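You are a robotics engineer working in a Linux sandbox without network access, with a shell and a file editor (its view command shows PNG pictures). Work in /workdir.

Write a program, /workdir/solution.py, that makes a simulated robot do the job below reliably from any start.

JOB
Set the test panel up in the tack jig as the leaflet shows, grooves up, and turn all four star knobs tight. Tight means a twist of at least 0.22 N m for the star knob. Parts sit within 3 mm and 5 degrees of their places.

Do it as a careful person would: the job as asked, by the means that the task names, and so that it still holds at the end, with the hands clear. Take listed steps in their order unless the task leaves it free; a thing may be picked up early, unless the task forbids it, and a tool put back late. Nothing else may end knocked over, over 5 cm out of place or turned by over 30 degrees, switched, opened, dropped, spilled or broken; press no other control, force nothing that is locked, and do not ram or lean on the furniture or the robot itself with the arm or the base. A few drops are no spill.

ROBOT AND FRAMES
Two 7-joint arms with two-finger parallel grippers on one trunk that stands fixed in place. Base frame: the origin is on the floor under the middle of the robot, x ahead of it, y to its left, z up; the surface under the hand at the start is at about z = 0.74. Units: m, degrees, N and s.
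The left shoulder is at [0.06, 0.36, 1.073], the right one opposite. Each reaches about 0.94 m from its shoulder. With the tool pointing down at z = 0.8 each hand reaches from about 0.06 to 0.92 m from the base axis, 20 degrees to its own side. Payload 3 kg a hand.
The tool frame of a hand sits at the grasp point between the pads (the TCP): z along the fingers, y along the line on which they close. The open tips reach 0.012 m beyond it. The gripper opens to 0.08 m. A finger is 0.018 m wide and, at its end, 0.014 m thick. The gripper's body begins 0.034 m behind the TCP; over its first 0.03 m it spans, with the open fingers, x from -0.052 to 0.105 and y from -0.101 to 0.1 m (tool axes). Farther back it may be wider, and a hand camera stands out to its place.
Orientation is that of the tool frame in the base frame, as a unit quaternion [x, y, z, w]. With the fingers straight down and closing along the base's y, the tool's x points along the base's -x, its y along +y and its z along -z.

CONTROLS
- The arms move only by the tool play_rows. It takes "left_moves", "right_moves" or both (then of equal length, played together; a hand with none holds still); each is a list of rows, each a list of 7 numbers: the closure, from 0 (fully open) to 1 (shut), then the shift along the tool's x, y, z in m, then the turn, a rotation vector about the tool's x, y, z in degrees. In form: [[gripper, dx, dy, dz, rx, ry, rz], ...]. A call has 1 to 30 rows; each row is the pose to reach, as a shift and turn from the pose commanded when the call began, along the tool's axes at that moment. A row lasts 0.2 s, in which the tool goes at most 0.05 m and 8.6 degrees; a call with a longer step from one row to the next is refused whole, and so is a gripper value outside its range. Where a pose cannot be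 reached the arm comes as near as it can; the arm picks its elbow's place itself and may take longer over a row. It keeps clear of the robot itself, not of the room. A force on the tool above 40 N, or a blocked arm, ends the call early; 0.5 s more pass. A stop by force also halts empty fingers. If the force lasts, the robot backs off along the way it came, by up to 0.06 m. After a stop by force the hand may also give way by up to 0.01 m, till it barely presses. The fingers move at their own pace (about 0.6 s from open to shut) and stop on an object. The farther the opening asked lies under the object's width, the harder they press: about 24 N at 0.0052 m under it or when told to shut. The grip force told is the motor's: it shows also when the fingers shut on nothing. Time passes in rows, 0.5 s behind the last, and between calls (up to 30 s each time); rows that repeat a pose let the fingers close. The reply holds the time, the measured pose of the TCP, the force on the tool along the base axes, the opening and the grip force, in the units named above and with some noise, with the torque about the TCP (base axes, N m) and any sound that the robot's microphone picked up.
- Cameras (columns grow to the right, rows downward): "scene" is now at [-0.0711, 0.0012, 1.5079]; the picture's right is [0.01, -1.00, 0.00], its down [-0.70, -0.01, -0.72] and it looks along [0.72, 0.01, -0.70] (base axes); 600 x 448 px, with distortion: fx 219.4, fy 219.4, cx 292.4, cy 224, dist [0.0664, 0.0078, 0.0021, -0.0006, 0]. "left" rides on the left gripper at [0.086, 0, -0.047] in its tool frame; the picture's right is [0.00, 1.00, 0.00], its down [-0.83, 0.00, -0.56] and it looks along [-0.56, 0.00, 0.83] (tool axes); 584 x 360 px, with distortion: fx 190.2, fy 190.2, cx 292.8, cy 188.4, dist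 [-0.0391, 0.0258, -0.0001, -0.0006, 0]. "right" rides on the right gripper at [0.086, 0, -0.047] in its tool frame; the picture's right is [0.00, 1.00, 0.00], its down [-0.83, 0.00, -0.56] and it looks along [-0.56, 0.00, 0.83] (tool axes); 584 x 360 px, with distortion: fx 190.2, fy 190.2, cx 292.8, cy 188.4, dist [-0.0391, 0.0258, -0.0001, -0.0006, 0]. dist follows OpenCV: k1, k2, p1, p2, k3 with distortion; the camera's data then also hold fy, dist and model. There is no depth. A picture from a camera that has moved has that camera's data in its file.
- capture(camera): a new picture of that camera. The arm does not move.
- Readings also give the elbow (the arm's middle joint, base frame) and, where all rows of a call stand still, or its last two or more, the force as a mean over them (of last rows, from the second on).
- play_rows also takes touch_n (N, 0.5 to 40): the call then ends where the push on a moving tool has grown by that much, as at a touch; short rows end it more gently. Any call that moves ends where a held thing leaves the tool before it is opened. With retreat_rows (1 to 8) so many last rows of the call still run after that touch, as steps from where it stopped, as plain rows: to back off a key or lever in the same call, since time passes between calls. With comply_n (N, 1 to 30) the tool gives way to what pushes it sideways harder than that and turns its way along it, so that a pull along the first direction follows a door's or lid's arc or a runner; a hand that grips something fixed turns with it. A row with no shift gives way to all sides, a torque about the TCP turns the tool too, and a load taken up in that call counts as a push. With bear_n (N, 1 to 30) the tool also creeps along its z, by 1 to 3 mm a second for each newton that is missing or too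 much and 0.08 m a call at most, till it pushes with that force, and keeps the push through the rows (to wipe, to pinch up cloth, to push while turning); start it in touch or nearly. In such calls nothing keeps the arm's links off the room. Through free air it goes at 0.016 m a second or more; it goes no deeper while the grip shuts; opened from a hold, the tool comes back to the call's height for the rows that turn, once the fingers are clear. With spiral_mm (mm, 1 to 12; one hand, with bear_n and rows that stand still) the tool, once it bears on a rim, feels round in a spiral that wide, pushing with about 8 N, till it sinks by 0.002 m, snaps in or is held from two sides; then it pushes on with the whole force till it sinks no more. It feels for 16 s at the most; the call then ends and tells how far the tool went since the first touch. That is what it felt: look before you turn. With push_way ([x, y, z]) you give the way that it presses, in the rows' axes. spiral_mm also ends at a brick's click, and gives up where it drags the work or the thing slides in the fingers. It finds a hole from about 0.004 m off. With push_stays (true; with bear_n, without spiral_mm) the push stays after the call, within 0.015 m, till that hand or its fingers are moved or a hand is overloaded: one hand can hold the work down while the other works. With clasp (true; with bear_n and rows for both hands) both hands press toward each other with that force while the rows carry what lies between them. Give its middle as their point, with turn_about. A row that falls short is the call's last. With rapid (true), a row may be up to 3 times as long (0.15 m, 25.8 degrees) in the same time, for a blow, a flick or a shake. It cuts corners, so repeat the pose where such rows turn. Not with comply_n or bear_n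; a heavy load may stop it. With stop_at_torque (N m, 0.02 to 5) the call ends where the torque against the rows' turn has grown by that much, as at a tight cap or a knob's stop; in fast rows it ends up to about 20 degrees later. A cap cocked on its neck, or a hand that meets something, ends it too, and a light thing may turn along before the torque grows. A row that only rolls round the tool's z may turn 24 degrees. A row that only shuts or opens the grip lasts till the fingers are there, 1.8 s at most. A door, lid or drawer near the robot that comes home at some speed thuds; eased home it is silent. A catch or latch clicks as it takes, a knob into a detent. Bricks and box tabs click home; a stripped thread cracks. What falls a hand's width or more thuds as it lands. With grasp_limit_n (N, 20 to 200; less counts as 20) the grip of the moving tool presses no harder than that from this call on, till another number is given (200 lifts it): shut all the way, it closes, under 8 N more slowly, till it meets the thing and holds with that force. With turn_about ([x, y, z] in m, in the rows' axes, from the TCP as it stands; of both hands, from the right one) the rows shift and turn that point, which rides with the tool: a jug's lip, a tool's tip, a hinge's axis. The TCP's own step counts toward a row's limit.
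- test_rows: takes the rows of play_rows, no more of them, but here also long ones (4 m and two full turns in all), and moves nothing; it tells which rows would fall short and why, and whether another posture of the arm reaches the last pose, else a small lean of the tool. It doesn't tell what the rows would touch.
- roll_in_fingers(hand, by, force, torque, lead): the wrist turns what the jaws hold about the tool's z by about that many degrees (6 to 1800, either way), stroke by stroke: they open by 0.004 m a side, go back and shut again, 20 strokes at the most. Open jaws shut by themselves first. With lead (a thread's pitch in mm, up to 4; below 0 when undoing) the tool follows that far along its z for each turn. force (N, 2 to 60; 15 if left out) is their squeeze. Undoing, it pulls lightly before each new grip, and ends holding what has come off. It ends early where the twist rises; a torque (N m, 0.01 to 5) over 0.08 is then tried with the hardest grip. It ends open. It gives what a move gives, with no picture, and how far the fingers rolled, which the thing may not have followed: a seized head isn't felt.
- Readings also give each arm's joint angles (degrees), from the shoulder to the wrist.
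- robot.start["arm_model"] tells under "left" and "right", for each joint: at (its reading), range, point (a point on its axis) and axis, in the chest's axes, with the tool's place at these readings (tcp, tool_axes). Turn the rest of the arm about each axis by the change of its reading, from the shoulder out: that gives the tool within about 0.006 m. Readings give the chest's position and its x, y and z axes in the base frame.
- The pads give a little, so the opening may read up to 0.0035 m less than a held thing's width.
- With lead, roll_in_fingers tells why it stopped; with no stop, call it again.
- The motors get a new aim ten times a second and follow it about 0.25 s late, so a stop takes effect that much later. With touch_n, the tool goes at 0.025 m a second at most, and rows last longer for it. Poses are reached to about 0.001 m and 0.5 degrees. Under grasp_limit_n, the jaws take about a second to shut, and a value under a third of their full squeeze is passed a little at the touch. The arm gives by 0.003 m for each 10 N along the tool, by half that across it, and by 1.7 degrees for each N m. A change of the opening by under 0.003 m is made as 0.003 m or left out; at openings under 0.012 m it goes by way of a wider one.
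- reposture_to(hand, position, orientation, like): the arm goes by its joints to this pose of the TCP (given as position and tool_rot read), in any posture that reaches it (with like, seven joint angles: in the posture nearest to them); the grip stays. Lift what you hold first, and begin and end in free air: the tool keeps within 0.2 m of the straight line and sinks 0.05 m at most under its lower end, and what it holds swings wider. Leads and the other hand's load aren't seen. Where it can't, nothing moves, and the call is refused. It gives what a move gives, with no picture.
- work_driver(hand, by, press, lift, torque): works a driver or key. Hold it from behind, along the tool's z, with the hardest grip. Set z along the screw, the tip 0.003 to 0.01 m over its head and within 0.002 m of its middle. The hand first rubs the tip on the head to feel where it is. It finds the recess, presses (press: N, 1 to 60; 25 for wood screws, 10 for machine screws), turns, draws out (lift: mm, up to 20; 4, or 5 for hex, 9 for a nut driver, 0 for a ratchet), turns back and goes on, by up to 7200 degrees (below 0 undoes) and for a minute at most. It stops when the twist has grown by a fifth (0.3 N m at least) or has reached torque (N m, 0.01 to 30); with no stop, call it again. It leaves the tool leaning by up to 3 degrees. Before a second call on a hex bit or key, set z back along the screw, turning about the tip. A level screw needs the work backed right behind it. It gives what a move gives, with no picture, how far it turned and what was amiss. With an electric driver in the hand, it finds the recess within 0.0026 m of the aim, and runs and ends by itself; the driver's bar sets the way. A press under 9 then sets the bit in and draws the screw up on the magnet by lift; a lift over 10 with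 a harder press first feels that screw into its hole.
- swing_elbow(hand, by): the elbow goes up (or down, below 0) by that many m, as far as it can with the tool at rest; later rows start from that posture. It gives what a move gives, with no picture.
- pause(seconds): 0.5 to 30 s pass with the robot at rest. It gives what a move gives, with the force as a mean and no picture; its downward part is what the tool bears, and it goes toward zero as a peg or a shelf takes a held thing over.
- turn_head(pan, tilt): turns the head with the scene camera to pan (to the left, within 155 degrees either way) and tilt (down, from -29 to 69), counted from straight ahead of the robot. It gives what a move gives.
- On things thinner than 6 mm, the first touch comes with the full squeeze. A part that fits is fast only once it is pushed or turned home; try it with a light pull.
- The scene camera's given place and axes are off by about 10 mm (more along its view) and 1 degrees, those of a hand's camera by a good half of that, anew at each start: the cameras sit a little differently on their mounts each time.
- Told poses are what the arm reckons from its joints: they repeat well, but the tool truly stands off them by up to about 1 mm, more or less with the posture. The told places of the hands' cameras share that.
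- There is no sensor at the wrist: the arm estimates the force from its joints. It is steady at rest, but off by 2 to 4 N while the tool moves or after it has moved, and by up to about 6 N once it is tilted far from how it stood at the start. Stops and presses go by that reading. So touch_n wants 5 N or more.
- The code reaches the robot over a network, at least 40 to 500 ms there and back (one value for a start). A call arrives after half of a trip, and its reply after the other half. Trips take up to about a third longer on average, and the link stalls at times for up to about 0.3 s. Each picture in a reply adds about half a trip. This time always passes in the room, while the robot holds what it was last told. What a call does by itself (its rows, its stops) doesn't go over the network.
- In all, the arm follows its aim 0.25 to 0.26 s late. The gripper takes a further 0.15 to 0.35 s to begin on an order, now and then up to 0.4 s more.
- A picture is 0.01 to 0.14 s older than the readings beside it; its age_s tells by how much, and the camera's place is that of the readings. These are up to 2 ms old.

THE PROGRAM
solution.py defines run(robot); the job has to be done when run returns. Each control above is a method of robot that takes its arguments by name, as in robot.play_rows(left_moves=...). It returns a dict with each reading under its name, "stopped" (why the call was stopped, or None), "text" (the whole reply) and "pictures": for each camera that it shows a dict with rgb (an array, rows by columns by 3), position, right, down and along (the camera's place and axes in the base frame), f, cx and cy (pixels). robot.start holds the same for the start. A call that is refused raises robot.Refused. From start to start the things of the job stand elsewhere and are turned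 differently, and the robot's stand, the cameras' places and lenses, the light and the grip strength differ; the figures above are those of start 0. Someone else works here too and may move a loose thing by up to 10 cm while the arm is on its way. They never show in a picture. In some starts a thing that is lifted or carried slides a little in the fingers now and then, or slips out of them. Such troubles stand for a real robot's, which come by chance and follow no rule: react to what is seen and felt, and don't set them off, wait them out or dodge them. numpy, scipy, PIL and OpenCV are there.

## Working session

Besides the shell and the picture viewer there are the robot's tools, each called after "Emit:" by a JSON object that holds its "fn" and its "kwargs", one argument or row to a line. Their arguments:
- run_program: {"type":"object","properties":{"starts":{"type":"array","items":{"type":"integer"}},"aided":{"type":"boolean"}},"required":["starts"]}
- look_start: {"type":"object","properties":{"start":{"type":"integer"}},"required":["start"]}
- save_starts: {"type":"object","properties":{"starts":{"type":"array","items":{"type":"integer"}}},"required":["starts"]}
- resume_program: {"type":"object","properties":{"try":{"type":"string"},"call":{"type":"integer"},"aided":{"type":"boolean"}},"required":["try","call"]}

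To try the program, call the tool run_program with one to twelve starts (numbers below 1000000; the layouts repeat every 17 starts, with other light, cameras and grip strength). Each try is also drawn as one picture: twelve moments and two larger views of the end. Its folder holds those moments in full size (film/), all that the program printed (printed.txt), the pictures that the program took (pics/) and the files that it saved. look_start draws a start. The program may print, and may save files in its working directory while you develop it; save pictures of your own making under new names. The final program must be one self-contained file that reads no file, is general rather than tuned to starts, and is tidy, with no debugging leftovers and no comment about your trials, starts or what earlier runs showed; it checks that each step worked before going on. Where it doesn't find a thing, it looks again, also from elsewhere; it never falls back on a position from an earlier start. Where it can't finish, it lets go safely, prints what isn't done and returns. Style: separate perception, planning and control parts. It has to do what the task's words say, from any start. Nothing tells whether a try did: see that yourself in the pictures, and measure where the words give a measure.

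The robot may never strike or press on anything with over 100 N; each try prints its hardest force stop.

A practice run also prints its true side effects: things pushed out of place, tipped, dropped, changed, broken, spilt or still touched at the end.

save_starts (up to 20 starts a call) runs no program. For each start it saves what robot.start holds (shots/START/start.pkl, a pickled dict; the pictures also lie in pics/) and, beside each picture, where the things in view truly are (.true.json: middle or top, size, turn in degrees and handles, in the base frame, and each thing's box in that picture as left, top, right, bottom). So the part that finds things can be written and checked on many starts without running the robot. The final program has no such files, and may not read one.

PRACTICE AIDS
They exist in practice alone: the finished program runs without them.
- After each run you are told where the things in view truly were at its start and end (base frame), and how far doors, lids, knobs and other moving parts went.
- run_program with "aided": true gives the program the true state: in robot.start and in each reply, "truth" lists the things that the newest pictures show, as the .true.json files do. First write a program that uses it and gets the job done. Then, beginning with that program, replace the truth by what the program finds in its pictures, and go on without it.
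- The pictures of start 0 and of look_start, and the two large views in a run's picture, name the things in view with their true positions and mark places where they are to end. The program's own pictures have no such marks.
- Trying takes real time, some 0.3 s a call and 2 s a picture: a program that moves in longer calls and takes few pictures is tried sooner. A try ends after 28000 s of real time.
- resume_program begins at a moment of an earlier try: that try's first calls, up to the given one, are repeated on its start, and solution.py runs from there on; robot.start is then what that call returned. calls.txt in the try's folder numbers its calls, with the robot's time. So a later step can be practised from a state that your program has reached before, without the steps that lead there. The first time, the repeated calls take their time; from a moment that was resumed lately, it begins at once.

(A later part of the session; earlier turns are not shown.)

```bash
cd /workdir/dev; cat src/50_reach.py src/52_plan.py
```

```text
# ======================================================================
# Planning: what an arm can reach
# ======================================================================

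MAX_OPENING = 0.08
POINTING_DOWN = np.diag([-1.0, 1.0, -1.0])


def reading_pose(reply, side):
    return Pose(reply[side + "_position"], Rotation.from_quat(reply[side + "_tool_rot"]).as_matrix())


def hand_pose(position, yaw=0.0, lean=0.0):
    """The tool pointing down, turned about the vertical, then leant about its closing line toward its camera."""
    return Pose(position, turn(UP, yaw) @ turn((0, 1, 0), -lean) @ POINTING_DOWN)


class Reach:
    """The limits of one arm: how far its wrist gets from its shoulder, and how far its hand turns and bends."""

    UPPER_ARM, FOREARM, FOREARM_SKEW = 0.3266, 0.3928, 12.1
    LEAST_SPARE, LEAST_DIP = 0.006, -0.05
    WRIST_BEHIND_TOOL, WRIST_OFF_AXIS = 0.207, 0.088
    ROLL_RANGE = (-200.0, 114.0)

    def __init__(self, start, side):
        self.shoulder = np.array(start["chest position"]) + start["arm_model"][side]["point"][0]
        self.sign = 1 if side == "left" else -1
        self.failed = []

    def wrist(self, pose):
        """From the shoulder to the middle of the wrist."""
        axis = pose.R[:, 2]
        offset = pose.p - self.WRIST_BEHIND_TOOL * axis - self.shoulder
        return offset - self.WRIST_OFF_AXIS * unit(offset - axis * (offset @ axis))

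    def spare(self, pose):
        """Metres by which the arm is short of its full stretch."""
        return self.UPPER_ARM + self.FOREARM - float(np.linalg.norm(self.wrist(pose)))

    def dip(self, pose):
        """The sine of the angle by which the tool points below the forearm's line; above it the wrist would flip over."""
        wrist = self.wrist(pose)
        length = np.linalg.norm(wrist)
        corner = np.arccos(np.clip((length ** 2 + self.FOREARM ** 2 - self.UPPER_ARM ** 2)
                                   / (2 * length * self.FOREARM), -1, 1))
        slope = np.arcsin(wrist[2] / length) - corner - np.radians(self.FOREARM_SKEW)
        return float(pose.R[:, 2] @ (unit(wrist * (1, 1, 0)) * np.sin(slope) - UP * np.cos(slope)))

    def roll(self, pose):
        """About what the last joint reads at this pose, with the elbow up."""
        x, y, _ = (unit(self.wrist(pose)) - 0.5 * UP) @ pose.R
        centre = np.mean(self.ROLL_RANGE)
        return centre + wrap(-self.sign * np.degrees(np.arctan2(y, -x)) - centre)

    def split(self, pose):
        """The tool's orientation as a swing away from straight down and a yaw within the wrist's range."""
        axis = np.cross(-UP, pose.R[:, 2])
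        swing = unit(axis) * np.arctan2(np.linalg.norm(axis), -pose.R[2, 2])
        yaw = Pose(R=Rotation.from_rotvec(-swing).as_matrix() @ pose.R @ POINTING_DOWN).yaw
        x, y, _ = self.wrist(pose)
        about = self.sign * self.roll(pose) + np.degrees(np.arctan2(y, x))
        return swing, about + wrap(yaw - about)

    def allows(self, pose):
        low, high = self.ROLL_RANGE
        return self.spare(pose) > self.LEAST_SPARE and low < self.roll(pose) < high and self.dip(pose) > self.LEAST_DIP

    def effort(self, pose):
        """A cost for standing at this pose: near the stretch, near the wrist's limits, or near where a move has failed."""
        roll, leaning = self.roll(pose) - np.mean(self.ROLL_RANGE), 1 - pose.R[2, 2] ** 2
        offsets = [max(np.linalg.norm(pose.p - other.p) / 0.03, pose.angle_to(other) / 6) for other in self.failed]
        return (ramp(self.spare(pose), 0.035, 0.006) ** 2 + (0.3 + 2 * leaning) * (roll / 150) ** 4
                + ramp(self.dip(pose), 0.25, self.LEAST_DIP) + ramp(np.array(offsets), 2.5, 0.5).sum())

    def drawn_in(self, pose, spare):
        """The pose, moved level toward the shoulder till the arm has this much to spare."""
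        way = unit((self.shoulder - pose.p) * (1, 1, 0))
        for _ in range(4):
            pose = pose.shifted(way * max(spare - self.spare(pose), 0))
        return pose

    def bearing(self, point):
        return float(np.degrees(np.arctan2(*(point - self.shoulder)[1::-1])))

    def blend(self, start, goal, shares):
        """Poses at these shares of the straight way, with the hand turning the way its wrist allows."""
        (swing_a, yaw_a), (swing_b, yaw_b) = self.split(start), self.split(goal)
        return [Pose(start.p + (goal.p - start.p) * t,
                     Rotation.from_rotvec(swing_a + (swing_b - swing_a) * t).as_matrix()
                     @ turn(UP, yaw_a + (yaw_b - yaw_a) * t) @ POINTING_DOWN) for t in shares]

    def turning(self, start, goal):
        (swing_a, yaw_a), (swing_b, yaw_b) = self.split(start), self.split(goal)
        return abs(yaw_b - yaw_a) + np.degrees(np.linalg.norm(swing_b - swing_a))

    def between(self, start, goal, step=0.04):
        """The rows of the straight way, easing in and out."""
        length = max(np.linalg.norm(goal.p - start.p) / step, self.turning(start, goal) / 7.5)
        count = int(np.ceil(length)) + 2 if length > 1 else 1
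        pace = np.minimum(np.minimum(np.arange(1, count + 1), np.arange(count, 0, -1)) / 3, 1)
        return self.blend(start, goal, np.cumsum(pace) / pace.sum())
# ======================================================================
# Planning: the leaflet's steps, grips and clear ways
# ======================================================================

AWKWARD = 20.0


@dataclass(eq=False)
class Slot:
    """A part's place in the jig. It first meets the jig or its neighbours `entry` metres above that place."""
    kind: Kind
    place: Pose
    entry: float
    where: str

    def __str__(self):
        return f"the {self.where}{self.kind.name}"


def leaflet():
    """The slots in the order of the leaflet's steps; within a step, those that the right arm can't reach come first."""
    depths, ends = {1: "far ", -1: "near "}, {1: "left ", -1: "right "}
    corners = [(a, b, depths[a] + ends[b]) for b in (1, -1) for a in (1, -1)]
    return [
        *(Slot(BACKING, Pose((a * 0.027, 0, 0)), 0.005, depths[a]) for a in (1, -1)),
        *(Slot(TAB, Pose((a * 0.022, b * 0.096, 0)), 0.005, where) for a, b, where in corners),
        Slot(MIDDLE, Pose((0, 0, 0.015)), 0.022, ""),
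        *(Slot(SILL, Pose.flat(a * 0.0475, 0, 0.015, 90 - 90 * a), 0.022, depths[a]) for a in (-1, 1)),
        *(Slot(PIN, Pose((a * HOLE_X, b * HOLE_Y, -0.016)), 0.016, where) for a, b, where in corners),
        *(Slot(CLAMP, Pose((a * STUD_X, 0, 0.053)), 0.022, depths[a]) for a in (1, -1)),
        *(Slot(KNOB, Pose((a * STUD_X, b * STUD_Y, 0.065)), 0.010, where) for a, b, where in corners),
    ]


@dataclass(eq=False)
class Grip:
    """A way to hold a part: the tool's pose in the part's frame, and the width between the pads."""
    tool: Pose
    width: float
    cost: float


def grip_at(kind, x, y, tip, top, yaw, lean, width, cost):
    """Pads closing along `yaw` on faces that end at height `top`, with their lowest corner at height `tip`."""
    sin, cos = np.sin(np.radians(lean)), np.cos(np.radians(lean))
    height = tip + 0.012 * cos + 0.009 * abs(sin)
    patch = np.stack(np.meshgrid(np.linspace(-0.009, 0.009, 19), [0], np.linspace(-0.007, 0.012, 20)),
                     -1).reshape(-1, 3)
    patch = hand_pose((0, 0, height), yaw, lean)(patch)
    centre = patch[patch[:, 2] < top].mean(0)
    tool = hand_pose((x - centre[0], y - centre[1], height), yaw, lean)
    part = tool.inv()(kind.model.cloud)
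    gap = min(solid.distance(part).min() for solid in gripper_model(round(width, 3)).solids if solid.tag == "body")
    return Grip(tool, width, cost) if gap > 0.003 else None


@lru_cache(maxsize=None)
def grips(kind):
    """The grips worth trying on this kind of part. A lean below zero lifts the camera, which shows the work best."""
    if kind.is_long:
        x, tip, top, width = {BACKING: (0, 2.5, 15, 18), MIDDLE: (0, 2.5, 11, 54), SILL: (14, 24, 38, 22),
                              CLAMP: (0, 2, 12, 22)}[kind]
        best = -22 if kind is CLAMP else -10
        rows = [(x, y, tip, top, yaw, lean, width, (y / 15) ** 2 + ((lean - best) / 20) ** 2)
                for y in (0, -10, 10, -20, 20) for lean in (18, 10, 0, -10, -16, -22, -28, -34)
                for yaw in ((90, -90) if kind is SILL else (90,))]
    elif kind is TAB:
        rows = [(0, 0, tip, 37, yaw, lean, width, ((tip - 22) / 8) ** 2 + ((lean + 10) / 20) ** 2)
                for tip in (19, 22, 25, 28) for lean in (20, 10, 0, -10, -20) for yaw, width in ((0, 30), (90, 26))]
    elif kind is PIN:
        rows = [(x, 0, tip, 49, 0, lean, 22, ((tip - 35) / 5) ** 2 + ((lean + 10) / 25) ** 2 + (x / 3) ** 2)
                for tip in (35, 38, 41, 43, 45) for lean in (12, 0, -8, -14, -20, -24)
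                for x in ((0, -1.5, -3) if lean < -10 else (0,))]
    else:
        rows = [(0, 0, 13, 26, 0, lean, 34, (lean / 15) ** 2 + AWKWARD * (abs(lean) > 10))
                for lean in (0, -8, -12, -16, -20, 8, 12)]
    made = [grip_at(kind, *mm(x, y, tip, top), yaw, lean, width * MM, cost)
            for x, y, tip, top, yaw, lean, width, cost in rows]
    return [grip for grip in made if grip]


@lru_cache(maxsize=None)
def pinches(kind):
    """Grips from all round, for a part that may lie any way. Each closes along one of the part's axes, through a point."""
    X, Y, Z = 0, 1, 2
    lines = {TAB: [(X, 26, (0, y, z)) for y in (0, 4) for z in (18, 25, 11)] + [(Y, 30, (x, 0, z))
                                                                                for x in (0, 4) for z in (18, 25, 11)]
             + [(Z, 37, (0, 0, 18.5))],
             PIN: [(X, 22, (0, 0, z)) for z in (32, 24, 40)] + [(Z, 51, (x, 0, 25.5)) for x in (0, 5)],
             KNOB: [(axis, width, (0, 0, z)) for axis, width in ((Y, 34), (X, 40)) for z in (18, 22)]
             + [(X, 18, (0, 0, 3)), (Z, 26, (0, 0, 13))],
             BACKING: [(axis, width, (0, y, 7.5)) for axis, width in ((X, 18), (Z, 15)) for y in (0, -20, 20)],
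             CLAMP: [(axis, width, (0, y, 6)) for axis, width in ((X, 22), (Z, 12)) for y in (0, -20, 20)],
             MIDDLE: [(axis, width, (x, y, z)) for axis, width, x, z in ((X, 54, 0, 6), (X, 44, 0, 18), (Z, 22, 12, 11))
                      for y in (0, -20, 20)],
             SILL: [(axis, width, (x, y, z)) for y in (0, -20, 20) for axis, width, x, z
                    in ((X, 22, 14, 29), (X, 50, 0, 16), (Z, 38, 14, 19), (Z, 22, -12, 11))]}[kind]
    made = []
    for (axis, width, point), angle, depth, sign in itertools.product(lines, range(0, 360, 5), (2.5, 5.5, 8.5), SIGNS):
        across = sign * np.eye(3)[axis]
        ahead = turn(across, angle) @ np.roll(across, 1)
        tool = Pose(mm(*point) - depth * MM * ahead, np.column_stack([np.cross(across, ahead), across, ahead]))
        made.append(Grip(tool, width * MM,
                         np.sum((tool((0, 0, 0.0025)) - kind.middle) ** 2) / 0.02 ** 2 + (depth - 2.5) / 8))
    return made + grips(kind)


def slants(grip, poses, table_z):
    """The (pose, cost) options, best first, among these poses of a part at which this grip keeps the hand off the table."""
    options = []
    for pose in poses:
        across, ahead = pose.R[2] @ grip.tool.R[:, 1:]
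        if ahead < -0.55 and abs(across) < 0.42:
            gap = (pose @ grip.tool)(gripper_model(round(grip.width + 0.012, 3)).corners)[:, 2].min() - table_z
            if gap > 0.0015:
                options.append((pose, 2 * (1 - ahead ** 2) + 20 * across ** 2 + ramp(gap, 0.005, 0.0015)))
    return sorted(options, key=lambda option: option[1])


def releases(kind, rest):
    """The (poses, cost) from which a part settles into this rest: as it is or, if it is steady there, a little tipped."""
    steady = kind in (TAB, KNOB) or kind is PIN and 45 < rest.tilt < 135
    tipped = [rest.turned(axis, angle) for axis in np.eye(3)[:2] for angle in (-15, -10, 10, 15)] if steady else []
    tipped = [pose.raised(-pose(kind.model.corners)[:, 2].min()) for pose in tipped]
    return [([pose @ symmetry for pose in poses for symmetry in kind.symmetries], cost)
            for poses, cost in (([rest], 0), (tipped, 1))]


def resting_yaws(kind, lying):
    """The yaws at which to put a part down. On its side it is to lie crosswise, as the hand leans best to the left or right."""
    if kind.is_long:
        return 0, 180
    top = np.degrees(np.arctan2(lying.R[1, 2], lying.R[0, 2]))
    return np.array([60, 90, 120, -60, -90, -120]) - top if 30 < lying.tilt < 150 else np.arange(0, 360, 30)


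@lru_cache(maxsize=None)
def presses(kind):
    """Ways to set both finger tips on a long part, one behind the other along it; off its middle they reach it from farther."""
    spots = {SILL: ((14, 38), (7, 38), (-13, 22)), MIDDLE: ((0, 22), (10, 22), (-10, 22)),
             BACKING: ((6, 15), (-6, 15)), CLAMP: ((0, 12), (4, 12), (-4, 12))}[kind]
    made = []
    for yaw, lean, (x, z), end in itertools.product((0, 180), (0, -12, -24, -30, -35, -40, -44, -48, 12, 24, 30, 34),
                                                    spots, (0, -1, 1)):
        tool, aside = hand_pose((0, 0, 0), yaw, lean), ((x, z) != spots[0]) + abs(end)
        spot = mm(x, 0, z) + (0, end * (kind.half[1] - 0.05), 0)
        tool = tool.shifted(spot - tool((0.009 * np.sign(lean), 0, 0.012)))
        if (lean <= -35 or not aside) and kind.model.distance(tool(gripper_model(0.06).cloud)).min() > -0.0005:
            made.append(Grip(tool, 0.06, (lean / 30) ** 2 + (lean > 0) + 2 * aside + (z < kind.height)))
    return sorted(made, key=lambda press: press.cost)


def toppling_presses(kind, pose, ahead):
    """Ways to set both finger tips on the leading upper edge of a long part; none if a pull there would only slide it."""
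    centre, corners = pose(kind.middle), pose(kind.model.corners)
    forward, heights = (corners - centre) @ ahead, corners[:, 2] - corners[:, 2].min()
    top, foot = forward[heights > heights.max() - 0.001], forward[heights < 0.001]
    if heights.max() < max(0.75 * np.ptp(forward), 3 * (foot.max() - top.max())):
        return []
    spot = np.append((centre + ahead * (top.max() - 0.003))[:2], corners[:, 2].max())
    tools = [(hand_pose((0, 0, 0), np.degrees(np.arctan2(ahead[1], ahead[0])), lean), -0.009 if lean < 0 else 0.009)
             for lean in (-35, -30, -40, 0, 8, 16) if lean >= 0 or 0.006 < np.ptp(top) < 0.02]
    return [Grip(pose.inv() @ tool.shifted(spot - tool((edge, 0, 0.012))), 0.06, 0.0) for tool, edge in tools]


def resting_presses(kind, pose, ahead):
    """Ways to set the shut finger tips on the top of a part, for a slide this way."""
    points = pose(kind.model.cloud)
    top = points[points[:, 2] > points[:, 2].max() - 0.0008]
    spot = top[np.linalg.norm(top - top.mean(0), axis=1).argmin()]
    tools = [(hand_pose((0, 0, 0), np.degrees(np.arctan2(ahead[1], ahead[0])) + 90 + yaw, lean), 0.009 * np.sign(lean))
             for lean in (0, -15, 15, -30) for yaw in (0, 180, 30, 210, -30, 150, 60, 240, -60, 120, 90, 270)]
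    return [Grip(pose.inv() @ tool.shifted(spot - tool((edge, 0, 0.012))), 0.0, 0.0) for tool, edge in tools]


class Obstacles:
    """The surfaces of the things on the table, as points."""

    def __init__(self, things, table_z):
        self.table_z = table_z
        self.points = np.vstack([thing.pose(thing.kind.model.cloud) for thing in things])
        self.points = self.points[self.points[:, 2] > table_z + 0.001]

    def near(self, point, radius):
        return self.points[(np.abs(self.points[:, 0] - point[0]) < radius)
                           & (np.abs(self.points[:, 1] - point[1]) < radius)]

    def clearance(self, tool, opening):
        """The least gap between the hand and the things; what lies lower than the finger tips doesn't count."""
        model, points = gripper_model(round(opening, 3)), self.near(tool((0, 0, -0.08)), 0.17)
        bottom = tool(model.corners)[:, 2].min()
        local = tool.inv()(points[points[:, 2] > bottom - 0.001])
        gaps = [0.05]
        for solid in model.solids:
            close = local[(np.abs(local - solid.centre) < solid.extent + 0.012).all(1)]
            gaps.append(solid.distance(close).min(initial=0.05) - (0.001 if solid.tag == "body" else 0))
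        return min(gaps) if bottom > self.table_z else -1.0

    @cached_property
    def relief(self):
        """The greatest height within about a centimetre, on a grid of 5 mm."""
        heights = np.full((300, 400), self.table_z, np.float32)
        np.maximum.at(heights, self.cell(self.points), self.points[:, 2])
        return cv2.dilate(heights, np.ones((5, 5)))

    @staticmethod
    def cell(points):
        return (np.clip(points[..., 0] * 200, 0, 299).astype(int),
                np.clip(points[..., 1] * 200 + 200, 0, 399).astype(int))

    def route(self, reach, start, goal, body, margin, detours=(), peril=lambda spots, fall: 0.0):
        """Waypoints of the way, straight or by a detour's places, on which the body clears everything and hangs lowest."""
        count = int((np.linalg.norm(goal.p - start.p) + 0.2 * bool(detours)) / 0.007
                    + reach.turning(start, goal) / 5) + 3
        steps = np.arange(count)
        turns = np.array([tool.R for tool in reach.blend(start, goal, steps / (count - 1))])
        bodies, ways = (body @ turns.transpose(0, 2, 1)).astype(np.float32), []
        for places in [(), *detours]:
            corners = np.array([start.p, *places, goal.p])[:, :2]
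            along = np.append(0, np.cumsum(np.linalg.norm(np.diff(corners, axis=0), axis=1) + 1e-6))
            bends = np.rint(along / along[-1] * (count - 1)).astype(int)
            if np.diff(bends).min() < 2 or along[-1] > 0.009 * count:
                continue
            spots = np.column_stack([np.interp(steps, bends, corners[:, k]) for k in (0, 1)])
            turned = np.minimum(steps * (count - 1) // bends[max(len(places), 1)], count - 1)
            below = self.relief[self.cell(bodies[turned, :, :2] + spots[:, None].astype(np.float32))]
            heights = np.maximum((below - bodies[turned, :, 2]).max(1) + margin, min(start.p[2], goal.p[2]))
            heights[[0, -1]] = np.maximum(heights[[0, -1]], (start.p[2], goal.p[2]))
            stops = sorted({a + i for a, b in zip(bends, bends[1:]) for i in taut_string(heights[a:b + 1])})
            path = np.column_stack([spots, np.interp(steps, stops, heights[stops])])
            fall = path[:, 2] + bodies[turned, :, 2].min(1) - self.table_z
            lengths = np.linalg.norm(np.gradient(path, axis=0), axis=1) + 0.03 * np.isin(steps, stops)
            cost = lengths @ ((fall + 0.01) * (1 + peril(spots, fall)))
            ways.append((cost, bool(places), [Pose(path[i], turns[turned[i]]) for i in stops]))
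        tools = next(tools for _, bent, tools in sorted(ways, key=lambda way: way[0]) if not bent
                     or all(map(reach.allows, tools)))
        return [reach.drawn_in(tool, reach.LEAST_SPARE - 0.001) for tool in tools]


def taut_string(heights):
    """The indices at which a string drawn tight over these evenly spaced heights bends, with its two ends."""
    excess = heights - np.linspace(heights[0], heights[-1], len(heights))
    bend = int(excess.argmax())
    if excess[bend] < 0.001:
        return [0, len(heights) - 1]
    return taut_string(heights[:bend + 1]) + [bend + i for i in taut_string(heights[bend:])[1:]]


@dataclass(eq=False)
class Stand:
    """Where the tool stands to take or leave a part, and how wide it opens there."""
    part: Pose
    tool: Pose
    opening: float
    cost: float


def best_stand(reach, grip, options, obstacles, gaps, rise):
    """The cheapest of the (part pose, cost) options at which the arm can hold this grip, and also `rise` above it."""
    best, ranked = None, []
    for part, cost in options:
        tool = part @ grip.tool
        if reach.allows(tool) and reach.spare(tool.raised(rise)) > reach.LEAST_SPARE:
            ranked.append((cost + reach.effort(tool), part, tool))
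    for cost, part, tool in sorted(ranked, key=lambda row: row[0]):
        for gap in gaps:
            least = cost + (gaps[0] - gap) * 100
            if best is None or least < best.cost:
                opening = min(grip.width + 2 * gap, MAX_OPENING)
                clearance = obstacles.clearance(tool, opening)
                total = least + 2 * ramp(clearance, 0.006, 0.001) ** 2
                if clearance > 0.001 and (best is None or total < best.cost):
                    best = Stand(part, tool, opening, total)
    return best
```

```bash
cd /workdir/dev; cat src/54_bench.py
```

```text
# ======================================================================
# Planning: what is where, and what to do next
# ======================================================================

HOVER = 0.085
THREAD_TRAVEL = 0.0075
SILL_ASIDE = mm(3.2, 0, 0)
TAKING_GAPS = (0.008, 0.005, 0.003)


@dataclass(eq=False)
class Transfer:
    """A part is taken up and left in a slot or, with no slot, on the table. It may lie off the planned pose by `slack`."""
    side: str
    thing: Thing
    grip: Grip
    take: Stand
    leave: Stand
    slot: Slot = None
    slack: float = 0.0

    @property
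    def cost(self):
        return self.grip.cost + self.take.cost + self.leave.cost


@dataclass(eq=False)
class Drag:
    """The finger tips bear on a part with this force and go by these shifts; it slides along or rolls over."""
    side: str
    thing: Thing
    press: Grip
    shifts: list
    force: float = 18.0


def alike(kind, pose):
    """The (pose, cost) options that all look like the part at this pose."""
    return [(pose @ symmetry, 0.0) for symmetry in kind.symmetries]


@contextmanager
def supposing(thing, pose):
    """For planning ahead: the thing is at this pose for the time being."""
    before, thing.pose = thing.pose, pose
    try:
        yield
    finally:
        thing.pose = before


class Bench:
    """What is known of the table: the jig, the loose things, the parts in their slots and those that are missing."""

    def __init__(self, reaches, jig, outline):
        self.reaches = reaches
        self.table_edges = ConvexHull(outline.reshape(-1, 2)).equations
        self.jig = Thing(JIG, jig)
        self.table_z = jig.p[2] - PLATE_THICKNESS
        self.slots = leaflet()
        self.loose, self.missing, self.fitted = [], [], {}

    def things(self, without=None):
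        return [thing for thing in (self.jig, *self.loose, *self.fitted.values()) if thing is not without]

    def bodies(self, without=None):
        return [thing.body for thing in self.things(without)]

    def obstacles(self, without=None):
        return Obstacles(self.things(without), self.table_z)

    def open_slots(self):
        return [slot for slot in self.slots if slot not in self.fitted]

    def forget(self, thing):
        self.loose = [other for other in self.loose if other is not thing]
        self.missing = [other for other in self.missing if other is not thing]
        self.fitted = {slot: other for slot, other in self.fitted.items() if other is not thing}

    def doubt(self, thing):
        """Book a thing as missing; its pose then only tells where to look first."""
        self.forget(thing)
        self.missing.append(thing)

    def enter(self, thing):
        """Book a thing that has been found: in an open slot if it sits there, else as loose."""
        for slot in self.open_slots():
            place = self.jig.pose @ slot.place
            rise = np.clip(thing.pose.p[2] - place.p[2], 0, THREAD_TRAVEL) * (slot.kind is KNOB)
            place = Pose(place.p + UP * rise, thing.pose.R if slot.kind is KNOB and thing.is_upright else place.R)
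            if (slot.kind is thing.kind
                    and thing.distance_to(place) < (0.0027 if slot.kind in (MIDDLE, SILL) else 0.0035)):
                self.fitted[slot] = Thing(slot.kind, place)
                return
        self.loose.append(thing)

    def is_astray(self, thing):
        """Whether a loose part has fallen over, or lies on the jig or on something else."""
        on_jig = (np.abs(self.jig.pose.inv()(thing.pose(thing.kind.model.cloud))[:, :2]) < JIG.half
                  - 0.003).all(1).any()
        return thing.kind is not RACK and (on_jig or not thing.is_upright or thing.pose.p[2] > self.table_z + 0.007)

    def inset(self, spots):
        """How far inside the table's edge the spots lie."""
        return -(spots[..., :2] @ self.table_edges[:, :2].T + self.table_edges[:, 2]).max(-1)

    def remoteness(self, spots):
        """How far the spots are, on the level, from the nearer shoulder."""
        return np.min([np.linalg.norm(spots[..., :2] - reach.shoulder[:2], axis=-1)
                       for reach in self.reaches.values()], axis=0)

    def peril(self, spots, fall):
        """How bad it is to lose a part from this height over these spots: it may leave the table or the reach, or hit the jig."""
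        room = np.minimum(self.inset(spots), 0.88 - self.remoteness(spots))
        over_jig = (np.abs((spots - self.jig.pose.p[:2]) @ self.jig.pose.R[:2, :2]) < JIG.half).all(1)
        return 3 * ramp(room / (0.04 + 1.5 * fall), 1, 0) + 30 * ramp(room, 0.03, 0) + 0.7 * over_jig

    def detours(self, kind, start, goal):
        """Lists of places by which a load may go round the jig's studs and come to its goal square on.

        A part that rolls when it is dropped is kept well away from the table's edge.
        """
        jig = self.jig.pose
        front = -0.097 if kind in (PIN, KNOB) else -0.16
        firsts = [*jig([(x, y, 0) for x in (front, 0, 0.1) for y in (-0.22, -0.14, 0.14, 0.22)]), (start + goal) / 2]
        lasts = [goal + jig.R @ (x, y, 0)
                 for x, y in ((-0.11, 0), (-0.16, 0), (-0.05, 0), (0.03, 0), (0, 0.06), (0, -0.06))]
        lasts += [goal + unit(start - goal) * 0.07]
        if kind in (PIN, KNOB):
            lasts = [place
                     for place in (*lasts, jig((front, -0.06, 0)), jig((front, 0.06, 0))) if self.inset(place) > 0.11]
        return [(place,) for place in firsts + lasts] + list(itertools.product(firsts, lasts))

    def nearest_side(self, point):
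        return min(self.reaches, key=lambda side: np.linalg.norm(self.reaches[side].shoulder - point))

    def covers(self, spots):
        """Whether the spots are on the table and not far beyond the arms' reach."""
        return (self.remoteness(spots) < 0.92) & (self.inset(spots) > 0)

    def area(self, centre, radius):
        """The spots round the centre, 4 mm apart, that the bench covers."""
        spots = centre[:2] + np.stack(np.meshgrid(*[np.arange(-radius, radius, 0.004)] * 2), -1).reshape(-1, 2)
        return spots[(np.linalg.norm(spots - centre[:2], axis=1) < radius) & self.covers(spots)]

    def search_places(self):
        """Places from which, taken together, all of the table within reach can be seen closely."""
        return [self.jig.pose((x, y, 0)) for x in (-0.13, 0.07) for y in (-0.48, -0.25, 0, 0.23, 0.44)]

    def viewpoints(self, side, point):
        """Tool poses from which the hand's camera sees a place from several sides, clear of the leaflet behind the jig."""
        reach, obstacles = self.reaches[side], self.obstacles()
        point = point - self.jig.pose.R[:, 0] * max(self.jig.pose.inv()(point)[0] - 0.085, 0)
        height = max(self.table_z + 0.135, obstacles.near(point, 0.06)[:, 2].max(initial=0) + 0.06)
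        poses = [reach.drawn_in(hand_pose((*point[:2], height), reach.bearing(point) + reach.sign * yaw, lean), 0.02)
                 for yaw, lean in ((70, 0), (0, 10), (-90, 0), (-180, -20))]
        return [pose for pose in poses if reach.allows(pose)]

    def slot_options(self, slot):
        """The (pose, cost) to which a part is let down at its slot; a pin may slide the last of the way alone."""
        place = self.jig.pose @ slot.place
        if slot.kind is SILL:
            return [(place @ Pose(SILL_ASIDE), 0.0)]
        if slot.kind is PIN:
            return [((place @ Pose.flat(0, 0, 0, half + extra)).raised(up), 300 * up + abs(extra) / 20)
                    for half in (0, 180) for extra in (0, -4, 4) for up in (0, 0.004, 0.008, 0.011)]
        return alike(slot.kind, place.raised(THREAD_TRAVEL) if slot.kind is KNOB else place)

    def knob_stand(self, slot):
        """The arm and its stand for turning a knob that is on its stud, as upright as its reach allows."""
        obstacles, options = self.obstacles(self.fitted[slot]), alike(KNOB, self.jig.pose @ slot.place)
        stands = [(grip, side, best_stand(reach, grip, options, obstacles, (0.009,), 0.05))
                  for grip in grips(KNOB) for side, reach in self.reaches.items()]
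        return min((row for row in stands if row[2]), key=lambda row: 3 * row[0].cost + row[2].cost,
                   default=(None,) * 3)[1:]

    def has_room(self, kind, pose, obstacles, gap, border=0.012):
        """Whether a part could stand at this pose, with this gap to everything else and this border to the table's edge."""
        if self.inset(pose([(a * kind.half[0], b * kind.half[1], 0) for a in SIGNS for b in SIGNS])).min() < border:
            return False
        local = pose.inv()(obstacles.near(pose.p, 0.2))
        return not (np.abs(local[local[:, 2] > 0.002, :2]) < kind.half + gap).all(1).any()

    def free_spots(self, thing, sides, count):
        """Free poses on the table that these arms reach well, the roomy ones first: before the jig for both arms, beside it for one."""
        obstacles, spots = self.obstacles(thing), []
        wanted = (-0.17, 0) if len(sides) == 2 else (-0.06, self.reaches[sides[0]].sign * 0.27)
        offsets = sorted(itertools.product(np.arange(-0.2, 0.08, 0.015), np.arange(-0.51, 0.52, 0.03)),
                         key=lambda offset: np.linalg.norm(np.subtract(offset, wanted)))
        poses = [self.jig.pose @ Pose((*offset, -PLATE_THICKNESS)) for offset in offsets]
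        poses = [pose for pose in poses
                 if all(self.reaches[side].spare(hand_pose(pose.p + UP * 0.02)) > 0.03 for side in sides)]
        for gap in (0.035, 0.02) if len(sides) == 2 else (0.06, 0.035, 0.02):
            roomy = (pose for pose in poses if all(np.linalg.norm(pose.p - spot.p) > 0.028 for spot in spots)
                     and self.has_room(thing.kind, pose, obstacles, gap, 0.012 if len(sides) == 2 else gap))
            for pose in itertools.islice(roomy, count):
                spots.append(pose)
        return spots

    def next_move(self, slot):
        """The next move toward filling this slot, or None. Parts that are astray are seen to first."""
        for thing in sorted(filter(self.is_astray, self.loose), key=lambda thing: -thing.centre[2]):
            move = thing.kind is slot.kind and thing.is_upright and self.fit([thing], slot)
            move = move or self.topple(thing) or self.tidy(thing) or self.drag([thing]) or self.work_free(thing)
            if move:
                return move
        things = [thing for thing in self.loose if thing.kind is slot.kind and thing.is_upright]
        return (self.fit(things, slot) or self.relay(things, slot) or self.drag(things)
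                or self.fit(things, slot, np.inf)
                or self.relay(things, slot, np.inf)
                or next(filter(None, (self.tidy(t) or self.work_free(t) for t in things)), None))

    def fit(self, things, slot, limit=AWKWARD):
        move = self.transfer(things, self.slot_options(slot), slot)
        return move if move and move.cost < limit else None

    def transfer(self, things, options, slot=None):
        """The cheapest way to move one of these upright things to one of the (pose, cost) options, or None."""
        best = None
        for thing in things:
            obstacles = self.obstacles(thing)
            for grip, (side, reach) in itertools.product(sorted(grips(thing.kind), key=lambda grip: grip.cost),
                                                         self.reaches.items()):
                if best and grip.cost >= best.cost:
                    break
                take = best_stand(reach, grip, alike(thing.kind, thing.pose), obstacles, TAKING_GAPS, HOVER)
                leave = (take
                         and best_stand(reach, grip, options, obstacles, (0.0025,) if slot else (0.005, 0.0025), 0.06))
                if leave and (best is None or grip.cost + take.cost + leave.cost < best.cost):
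                    best = Transfer(side, thing, grip, take, leave, slot)
        return best

    def relay(self, things, slot, limit=AWKWARD):
        """A move to a place from which either arm can take the part on to its slot."""
        for thing in sorted(things, key=lambda thing: np.linalg.norm(thing.pose.p - self.jig.pose.p)):
            for spot in self.free_spots(thing, tuple(self.reaches), 14):
                first = self.transfer([thing], alike(thing.kind, spot))
                with supposing(thing, first.leave.part if first else spot):
                    if first and self.fit([thing], slot, limit):
                        return first
        return None

    def lay_by(self, plan):
        """Stands at which the part of a transfer that has failed can be put down again."""
        options = [option for spot in self.free_spots(plan.thing, (plan.side,), 4)
                   for option in alike(plan.thing.kind, spot)]
        aside = plan.slot and best_stand(self.reaches[plan.side], plan.grip, options,
                                         self.obstacles(plan.thing), (0.005,), 0.06)
        return [aside, plan.take] if aside else [plan.take]

    def tidy(self, thing, tilt_below=181):
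        """A move that sets a part down on a free spot: upright, or else in a way that lets the next move right it further."""
        poses = [thing.pose @ symmetry for symmetry in thing.kind.symmetries]
        takes = {grip: options for grip in pinches(thing.kind) if (options := slants(grip, poses, self.table_z))}
        obstacles = self.obstacles(thing)

        @lru_cache(maxsize=None)
        def take_with(grip, side):
            stand = best_stand(self.reaches[side], grip, takes[grip], obstacles, TAKING_GAPS, HOVER)
            return stand if stand and self.comes_down_clear(thing, grip, stand) else None

        for rest in sorted((rest for rest in thing.kind.rests if rest.tilt < tilt_below), key=lambda rest: rest.tilt):
            for move in itertools.islice(self.turnings(thing, takes, take_with, rest), 8):
                left = thing.kind.levelled(move.leave.part)
                with supposing(thing, left.raised(self.table_z - left(thing.kind.model.corners)[:, 2].min())):
                    if rest.tilt < 3 or self.topple(thing) or self.tidy(thing, rest.tilt - 5):
                        return move
        return None

    def turnings(self, thing, takes, take_with, rest):
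        """Moves, the best first, that leave a part in this rest at one free spot and yaw after another."""
        kind, obstacles, given = thing.kind, self.obstacles(thing), []
        spots = {side: self.free_spots(thing, (side,), 6) for side in self.reaches}
        ways = [(grip.cost + options[0][1] + leaves[0][1] + extra, grip, leaves[0][0], leaves[0][1] + extra)
                for poses, extra in releases(kind, rest)
                for grip, options in takes.items() if (leaves := slants(grip, poses, 0))]
        ways.sort(key=lambda way: way[0])
        while True:
            best = None
            usable = ((*way, side) for way in ways for side in self.reaches if take_with(way[1], side))
            for least, grip, lying, cost, side in itertools.islice(usable, 200):
                if best and least + 0.5 >= best.cost:
                    break
                options = [(spot @ Pose.flat(0, 0, 0, yaw) @ lying, cost + 0.1 * rank)
                           for rank, spot in enumerate(spots[side]) for yaw in resting_yaws(kind, lying)]
                options = [(pose, cost) for pose, cost in options if not any(
                    np.linalg.norm(pose.p - other.p) < 0.04 and pose.R[:, 2] @ other.R[:, 2] > 0.7 for other in given)]
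                leave = best_stand(self.reaches[side], grip, options, obstacles, (0.006,), 0.06)
                if leave and (best is None or grip.cost + take_with(grip, side).cost + leave.cost < best.cost):
                    best = Transfer(side, thing, grip, take_with(grip, side), leave)
            if best is None:
                return
            given.append(best.leave.part)
            yield best

    def comes_down_clear(self, thing, grip, stand):
        """Whether the open hand can sink to this stand past all overhangs, and shut with only its pads on the part."""
        if Obstacles([thing], self.table_z).clearance(stand.tool, grip.width + 0.005) < 0.0005:
            return False
        everything = self.obstacles()
        return all(everything.clearance(stand.tool.raised(rise), stand.opening) > 0.001
                   for rise in (0, 0.006, 0.012, 0.02, 0.03))

    def topple(self, thing):
        """A pull at the upper edge of a long part on its side or back, which rolls it a quarter turn toward upright."""
        kind, pose, heights = thing.kind, thing.pose, thing.pose(thing.kind.model.corners)[:, 2]
        if not kind.is_long or pose.tilt < 45 or abs(pose.R[2, 1]) > 0.03:
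            return None
        obstacles, foot = self.obstacles(thing), np.append(thing.centre[:2], heights.min())
        for ahead in np.outer(SIGNS, unit(np.cross(pose.R[:, 1], UP))):
            shift, forward = ahead * (np.ptp(heights) + 0.007), np.cross(UP, ahead)
            if ((pose.turned(forward, 90).tilt < pose.tilt or kind is CLAMP)
                    and self.has_room(kind, Pose(foot + shift, np.column_stack([ahead, forward, UP])),
                                      obstacles, 0.006)):
                for press, side in itertools.product(toppling_presses(kind, pose, ahead), self.reaches):
                    if all(self.bears(side, press, pose.shifted(v), obstacles) for v in (0, shift, shift - UP * 0.008)):
                        return Drag(side, thing, press, [shift])
        return None

    def work_free(self, thing):
        """A move for a part that the fingers can't get round as it lies."""
        return self.wrest(thing) or self.ease_out(thing) or self.make_room(thing)

    def wrest(self, thing):
        """For a part that leans too much for any grip: one that suits it once the closing pads have turned it more level."""
        for share in (0.5, 1.0) if thing.kind.levelled(thing.pose).angle_to(thing.pose) > 3 else ():
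            with supposing(thing, thing.kind.levelled(thing.pose, share)):
                if move := self.tidy(thing):
                    return replace(move, slack=0.012)
        return None

    def make_room(self, thing):
        """A move that takes away a loose neighbour which is in the way of the hand."""
        others = [other for other in self.loose if other is not thing and other.kind is not RACK]
        for other in sorted(others, key=lambda other: other.kind.model.distance(other.pose.inv()(thing.centre)))[:3]:
            with supposing(other, other.pose.raised(-1.0)):
                helps = self.tidy(thing) or self.topple(thing) or self.ease_out(thing)
            if helps and (move := self.tidy(other)):
                return move
        return None

    def ease_out(self, thing):
        """A short slide under the shut finger tips that brings a part that is hemmed in toward the open."""
        obstacles, fallback = self.obstacles(thing), None
        for shift, travel in self.ways_out(thing, obstacles)[:8]:
            for press, side in itertools.product(resting_presses(thing.kind, thing.pose, shift), self.reaches):
                if all(self.bears(side, press, thing.pose.shifted(shift * share), obstacles) for share in (0, 0.5, 1)):
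                    move = Drag(side, thing, press, [shift], 8.0)
                    with supposing(thing, thing.pose.shifted(travel)):
                        if self.tidy(thing):
                            return move
                    fallback = fallback or move
                    break
        return fallback

    def ways_out(self, thing, obstacles):
        """The (shift of the finger tips, travel of the part) that give it more room, the best first; a pin rolls half as far."""
        kind, pose, ways = thing.kind, thing.pose, []
        if kind is PIN and pose.tilt < 60:
            return []
        near = obstacles.near(thing.centre, kind.model.radius + 0.07)
        near = near[near[:, 2] > pose(kind.model.corners)[:, 2].min() + 0.003]
        rolling = unit(np.cross(pose.R[:, 2], UP)) * (kind is PIN)

        def gap(travel):
            return kind.model.distance(pose.shifted(travel).inv()(near)).min(initial=0.022)

        for angle, length in itertools.product(range(0, 360, 20), (0.018, 0.032, 0.05)):
            shift = turn(UP, angle)[:, 0] * length
            travel = shift - rolling * (shift @ rolling) / 2
            end = thing.centre + travel
            if (abs(shift @ rolling) < 0.0185 and self.inset(end) > min(self.inset(thing.centre), 0.04)
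                and self.remoteness(end) < 0.86
                    and all(gap(travel * share) > min(gap(0), 0.002) - 0.0007 for share in (0.1, 0.3, 0.6, 1))):
                ways.append((gap(travel) - gap(0) - 0.08 * length, shift, travel))
        return [way[1:] for way in sorted(ways, key=lambda way: -way[0]) if way[0] > 0.001]

    def bears(self, side, press, pose, obstacles):
        """Whether this arm can well bear on a part at this pose."""
        stand = best_stand(self.reaches[side], press, [(pose, 0.0)], obstacles, (0.0,), 0.05)
        return stand is not None and stand.cost < 2.5

    def drag(self, things):
        """A short slide, lengthwise and then across, toward where a long part is easy to grip."""
        slides = sorted(itertools.product(np.arange(-0.18, 0.181, 0.012), np.arange(-0.12, 0.121, 0.03)),
                        key=lambda v: abs(v[0]) + 1.5 * abs(v[1]))
        for limit, thing in itertools.product((0.3, 1.0, 2.5), [t for t in things if t.kind.is_long and t.is_upright]):
            obstacles, side = self.obstacles(thing), self.nearest_side(thing.pose.p)
            reach, grip = self.reaches[side], min(grips(thing.kind), key=lambda grip: grip.cost)

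            def is_easy(shift):
                stand = best_stand(reach, grip, alike(thing.kind, thing.pose.shifted(shift)), obstacles,
                                   TAKING_GAPS[:1], HOVER)
                return stand and stand.cost < limit

            def bears(press, shift):
                return self.bears(side, press, thing.pose.shifted(shift), obstacles)

            usable = [press for press in presses(thing.kind) if bears(press, np.zeros(3))]
            for across, along in slides if usable and not is_easy(np.zeros(3)) else ():
                corner, end = thing.pose.R @ (0, along, 0), thing.pose.R @ (across, along, 0)
                way = [*np.linspace(np.zeros(3), corner, 5), *np.linspace(corner, end, 12)]
                if is_easy(end) and all(self.has_room(thing.kind, thing.pose.shifted(v), obstacles,
                                                      min(0.006, np.linalg.norm(v) / 3 - 0.002)) for v in way[::-1]):
                    borne = {press: list(itertools.takewhile(lambda v: bears(press, v), way)) for press in usable}
                    press = max(usable, key=lambda press: len(borne[press]))
                    if (len(borne[press]) == len(way)
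                            or len(borne[press]) > 5 and np.linalg.norm(borne[press][-1] - corner) > 0.025):
                        return Drag(side, thing, press, [corner, borne[press][-1]])
        return None
```

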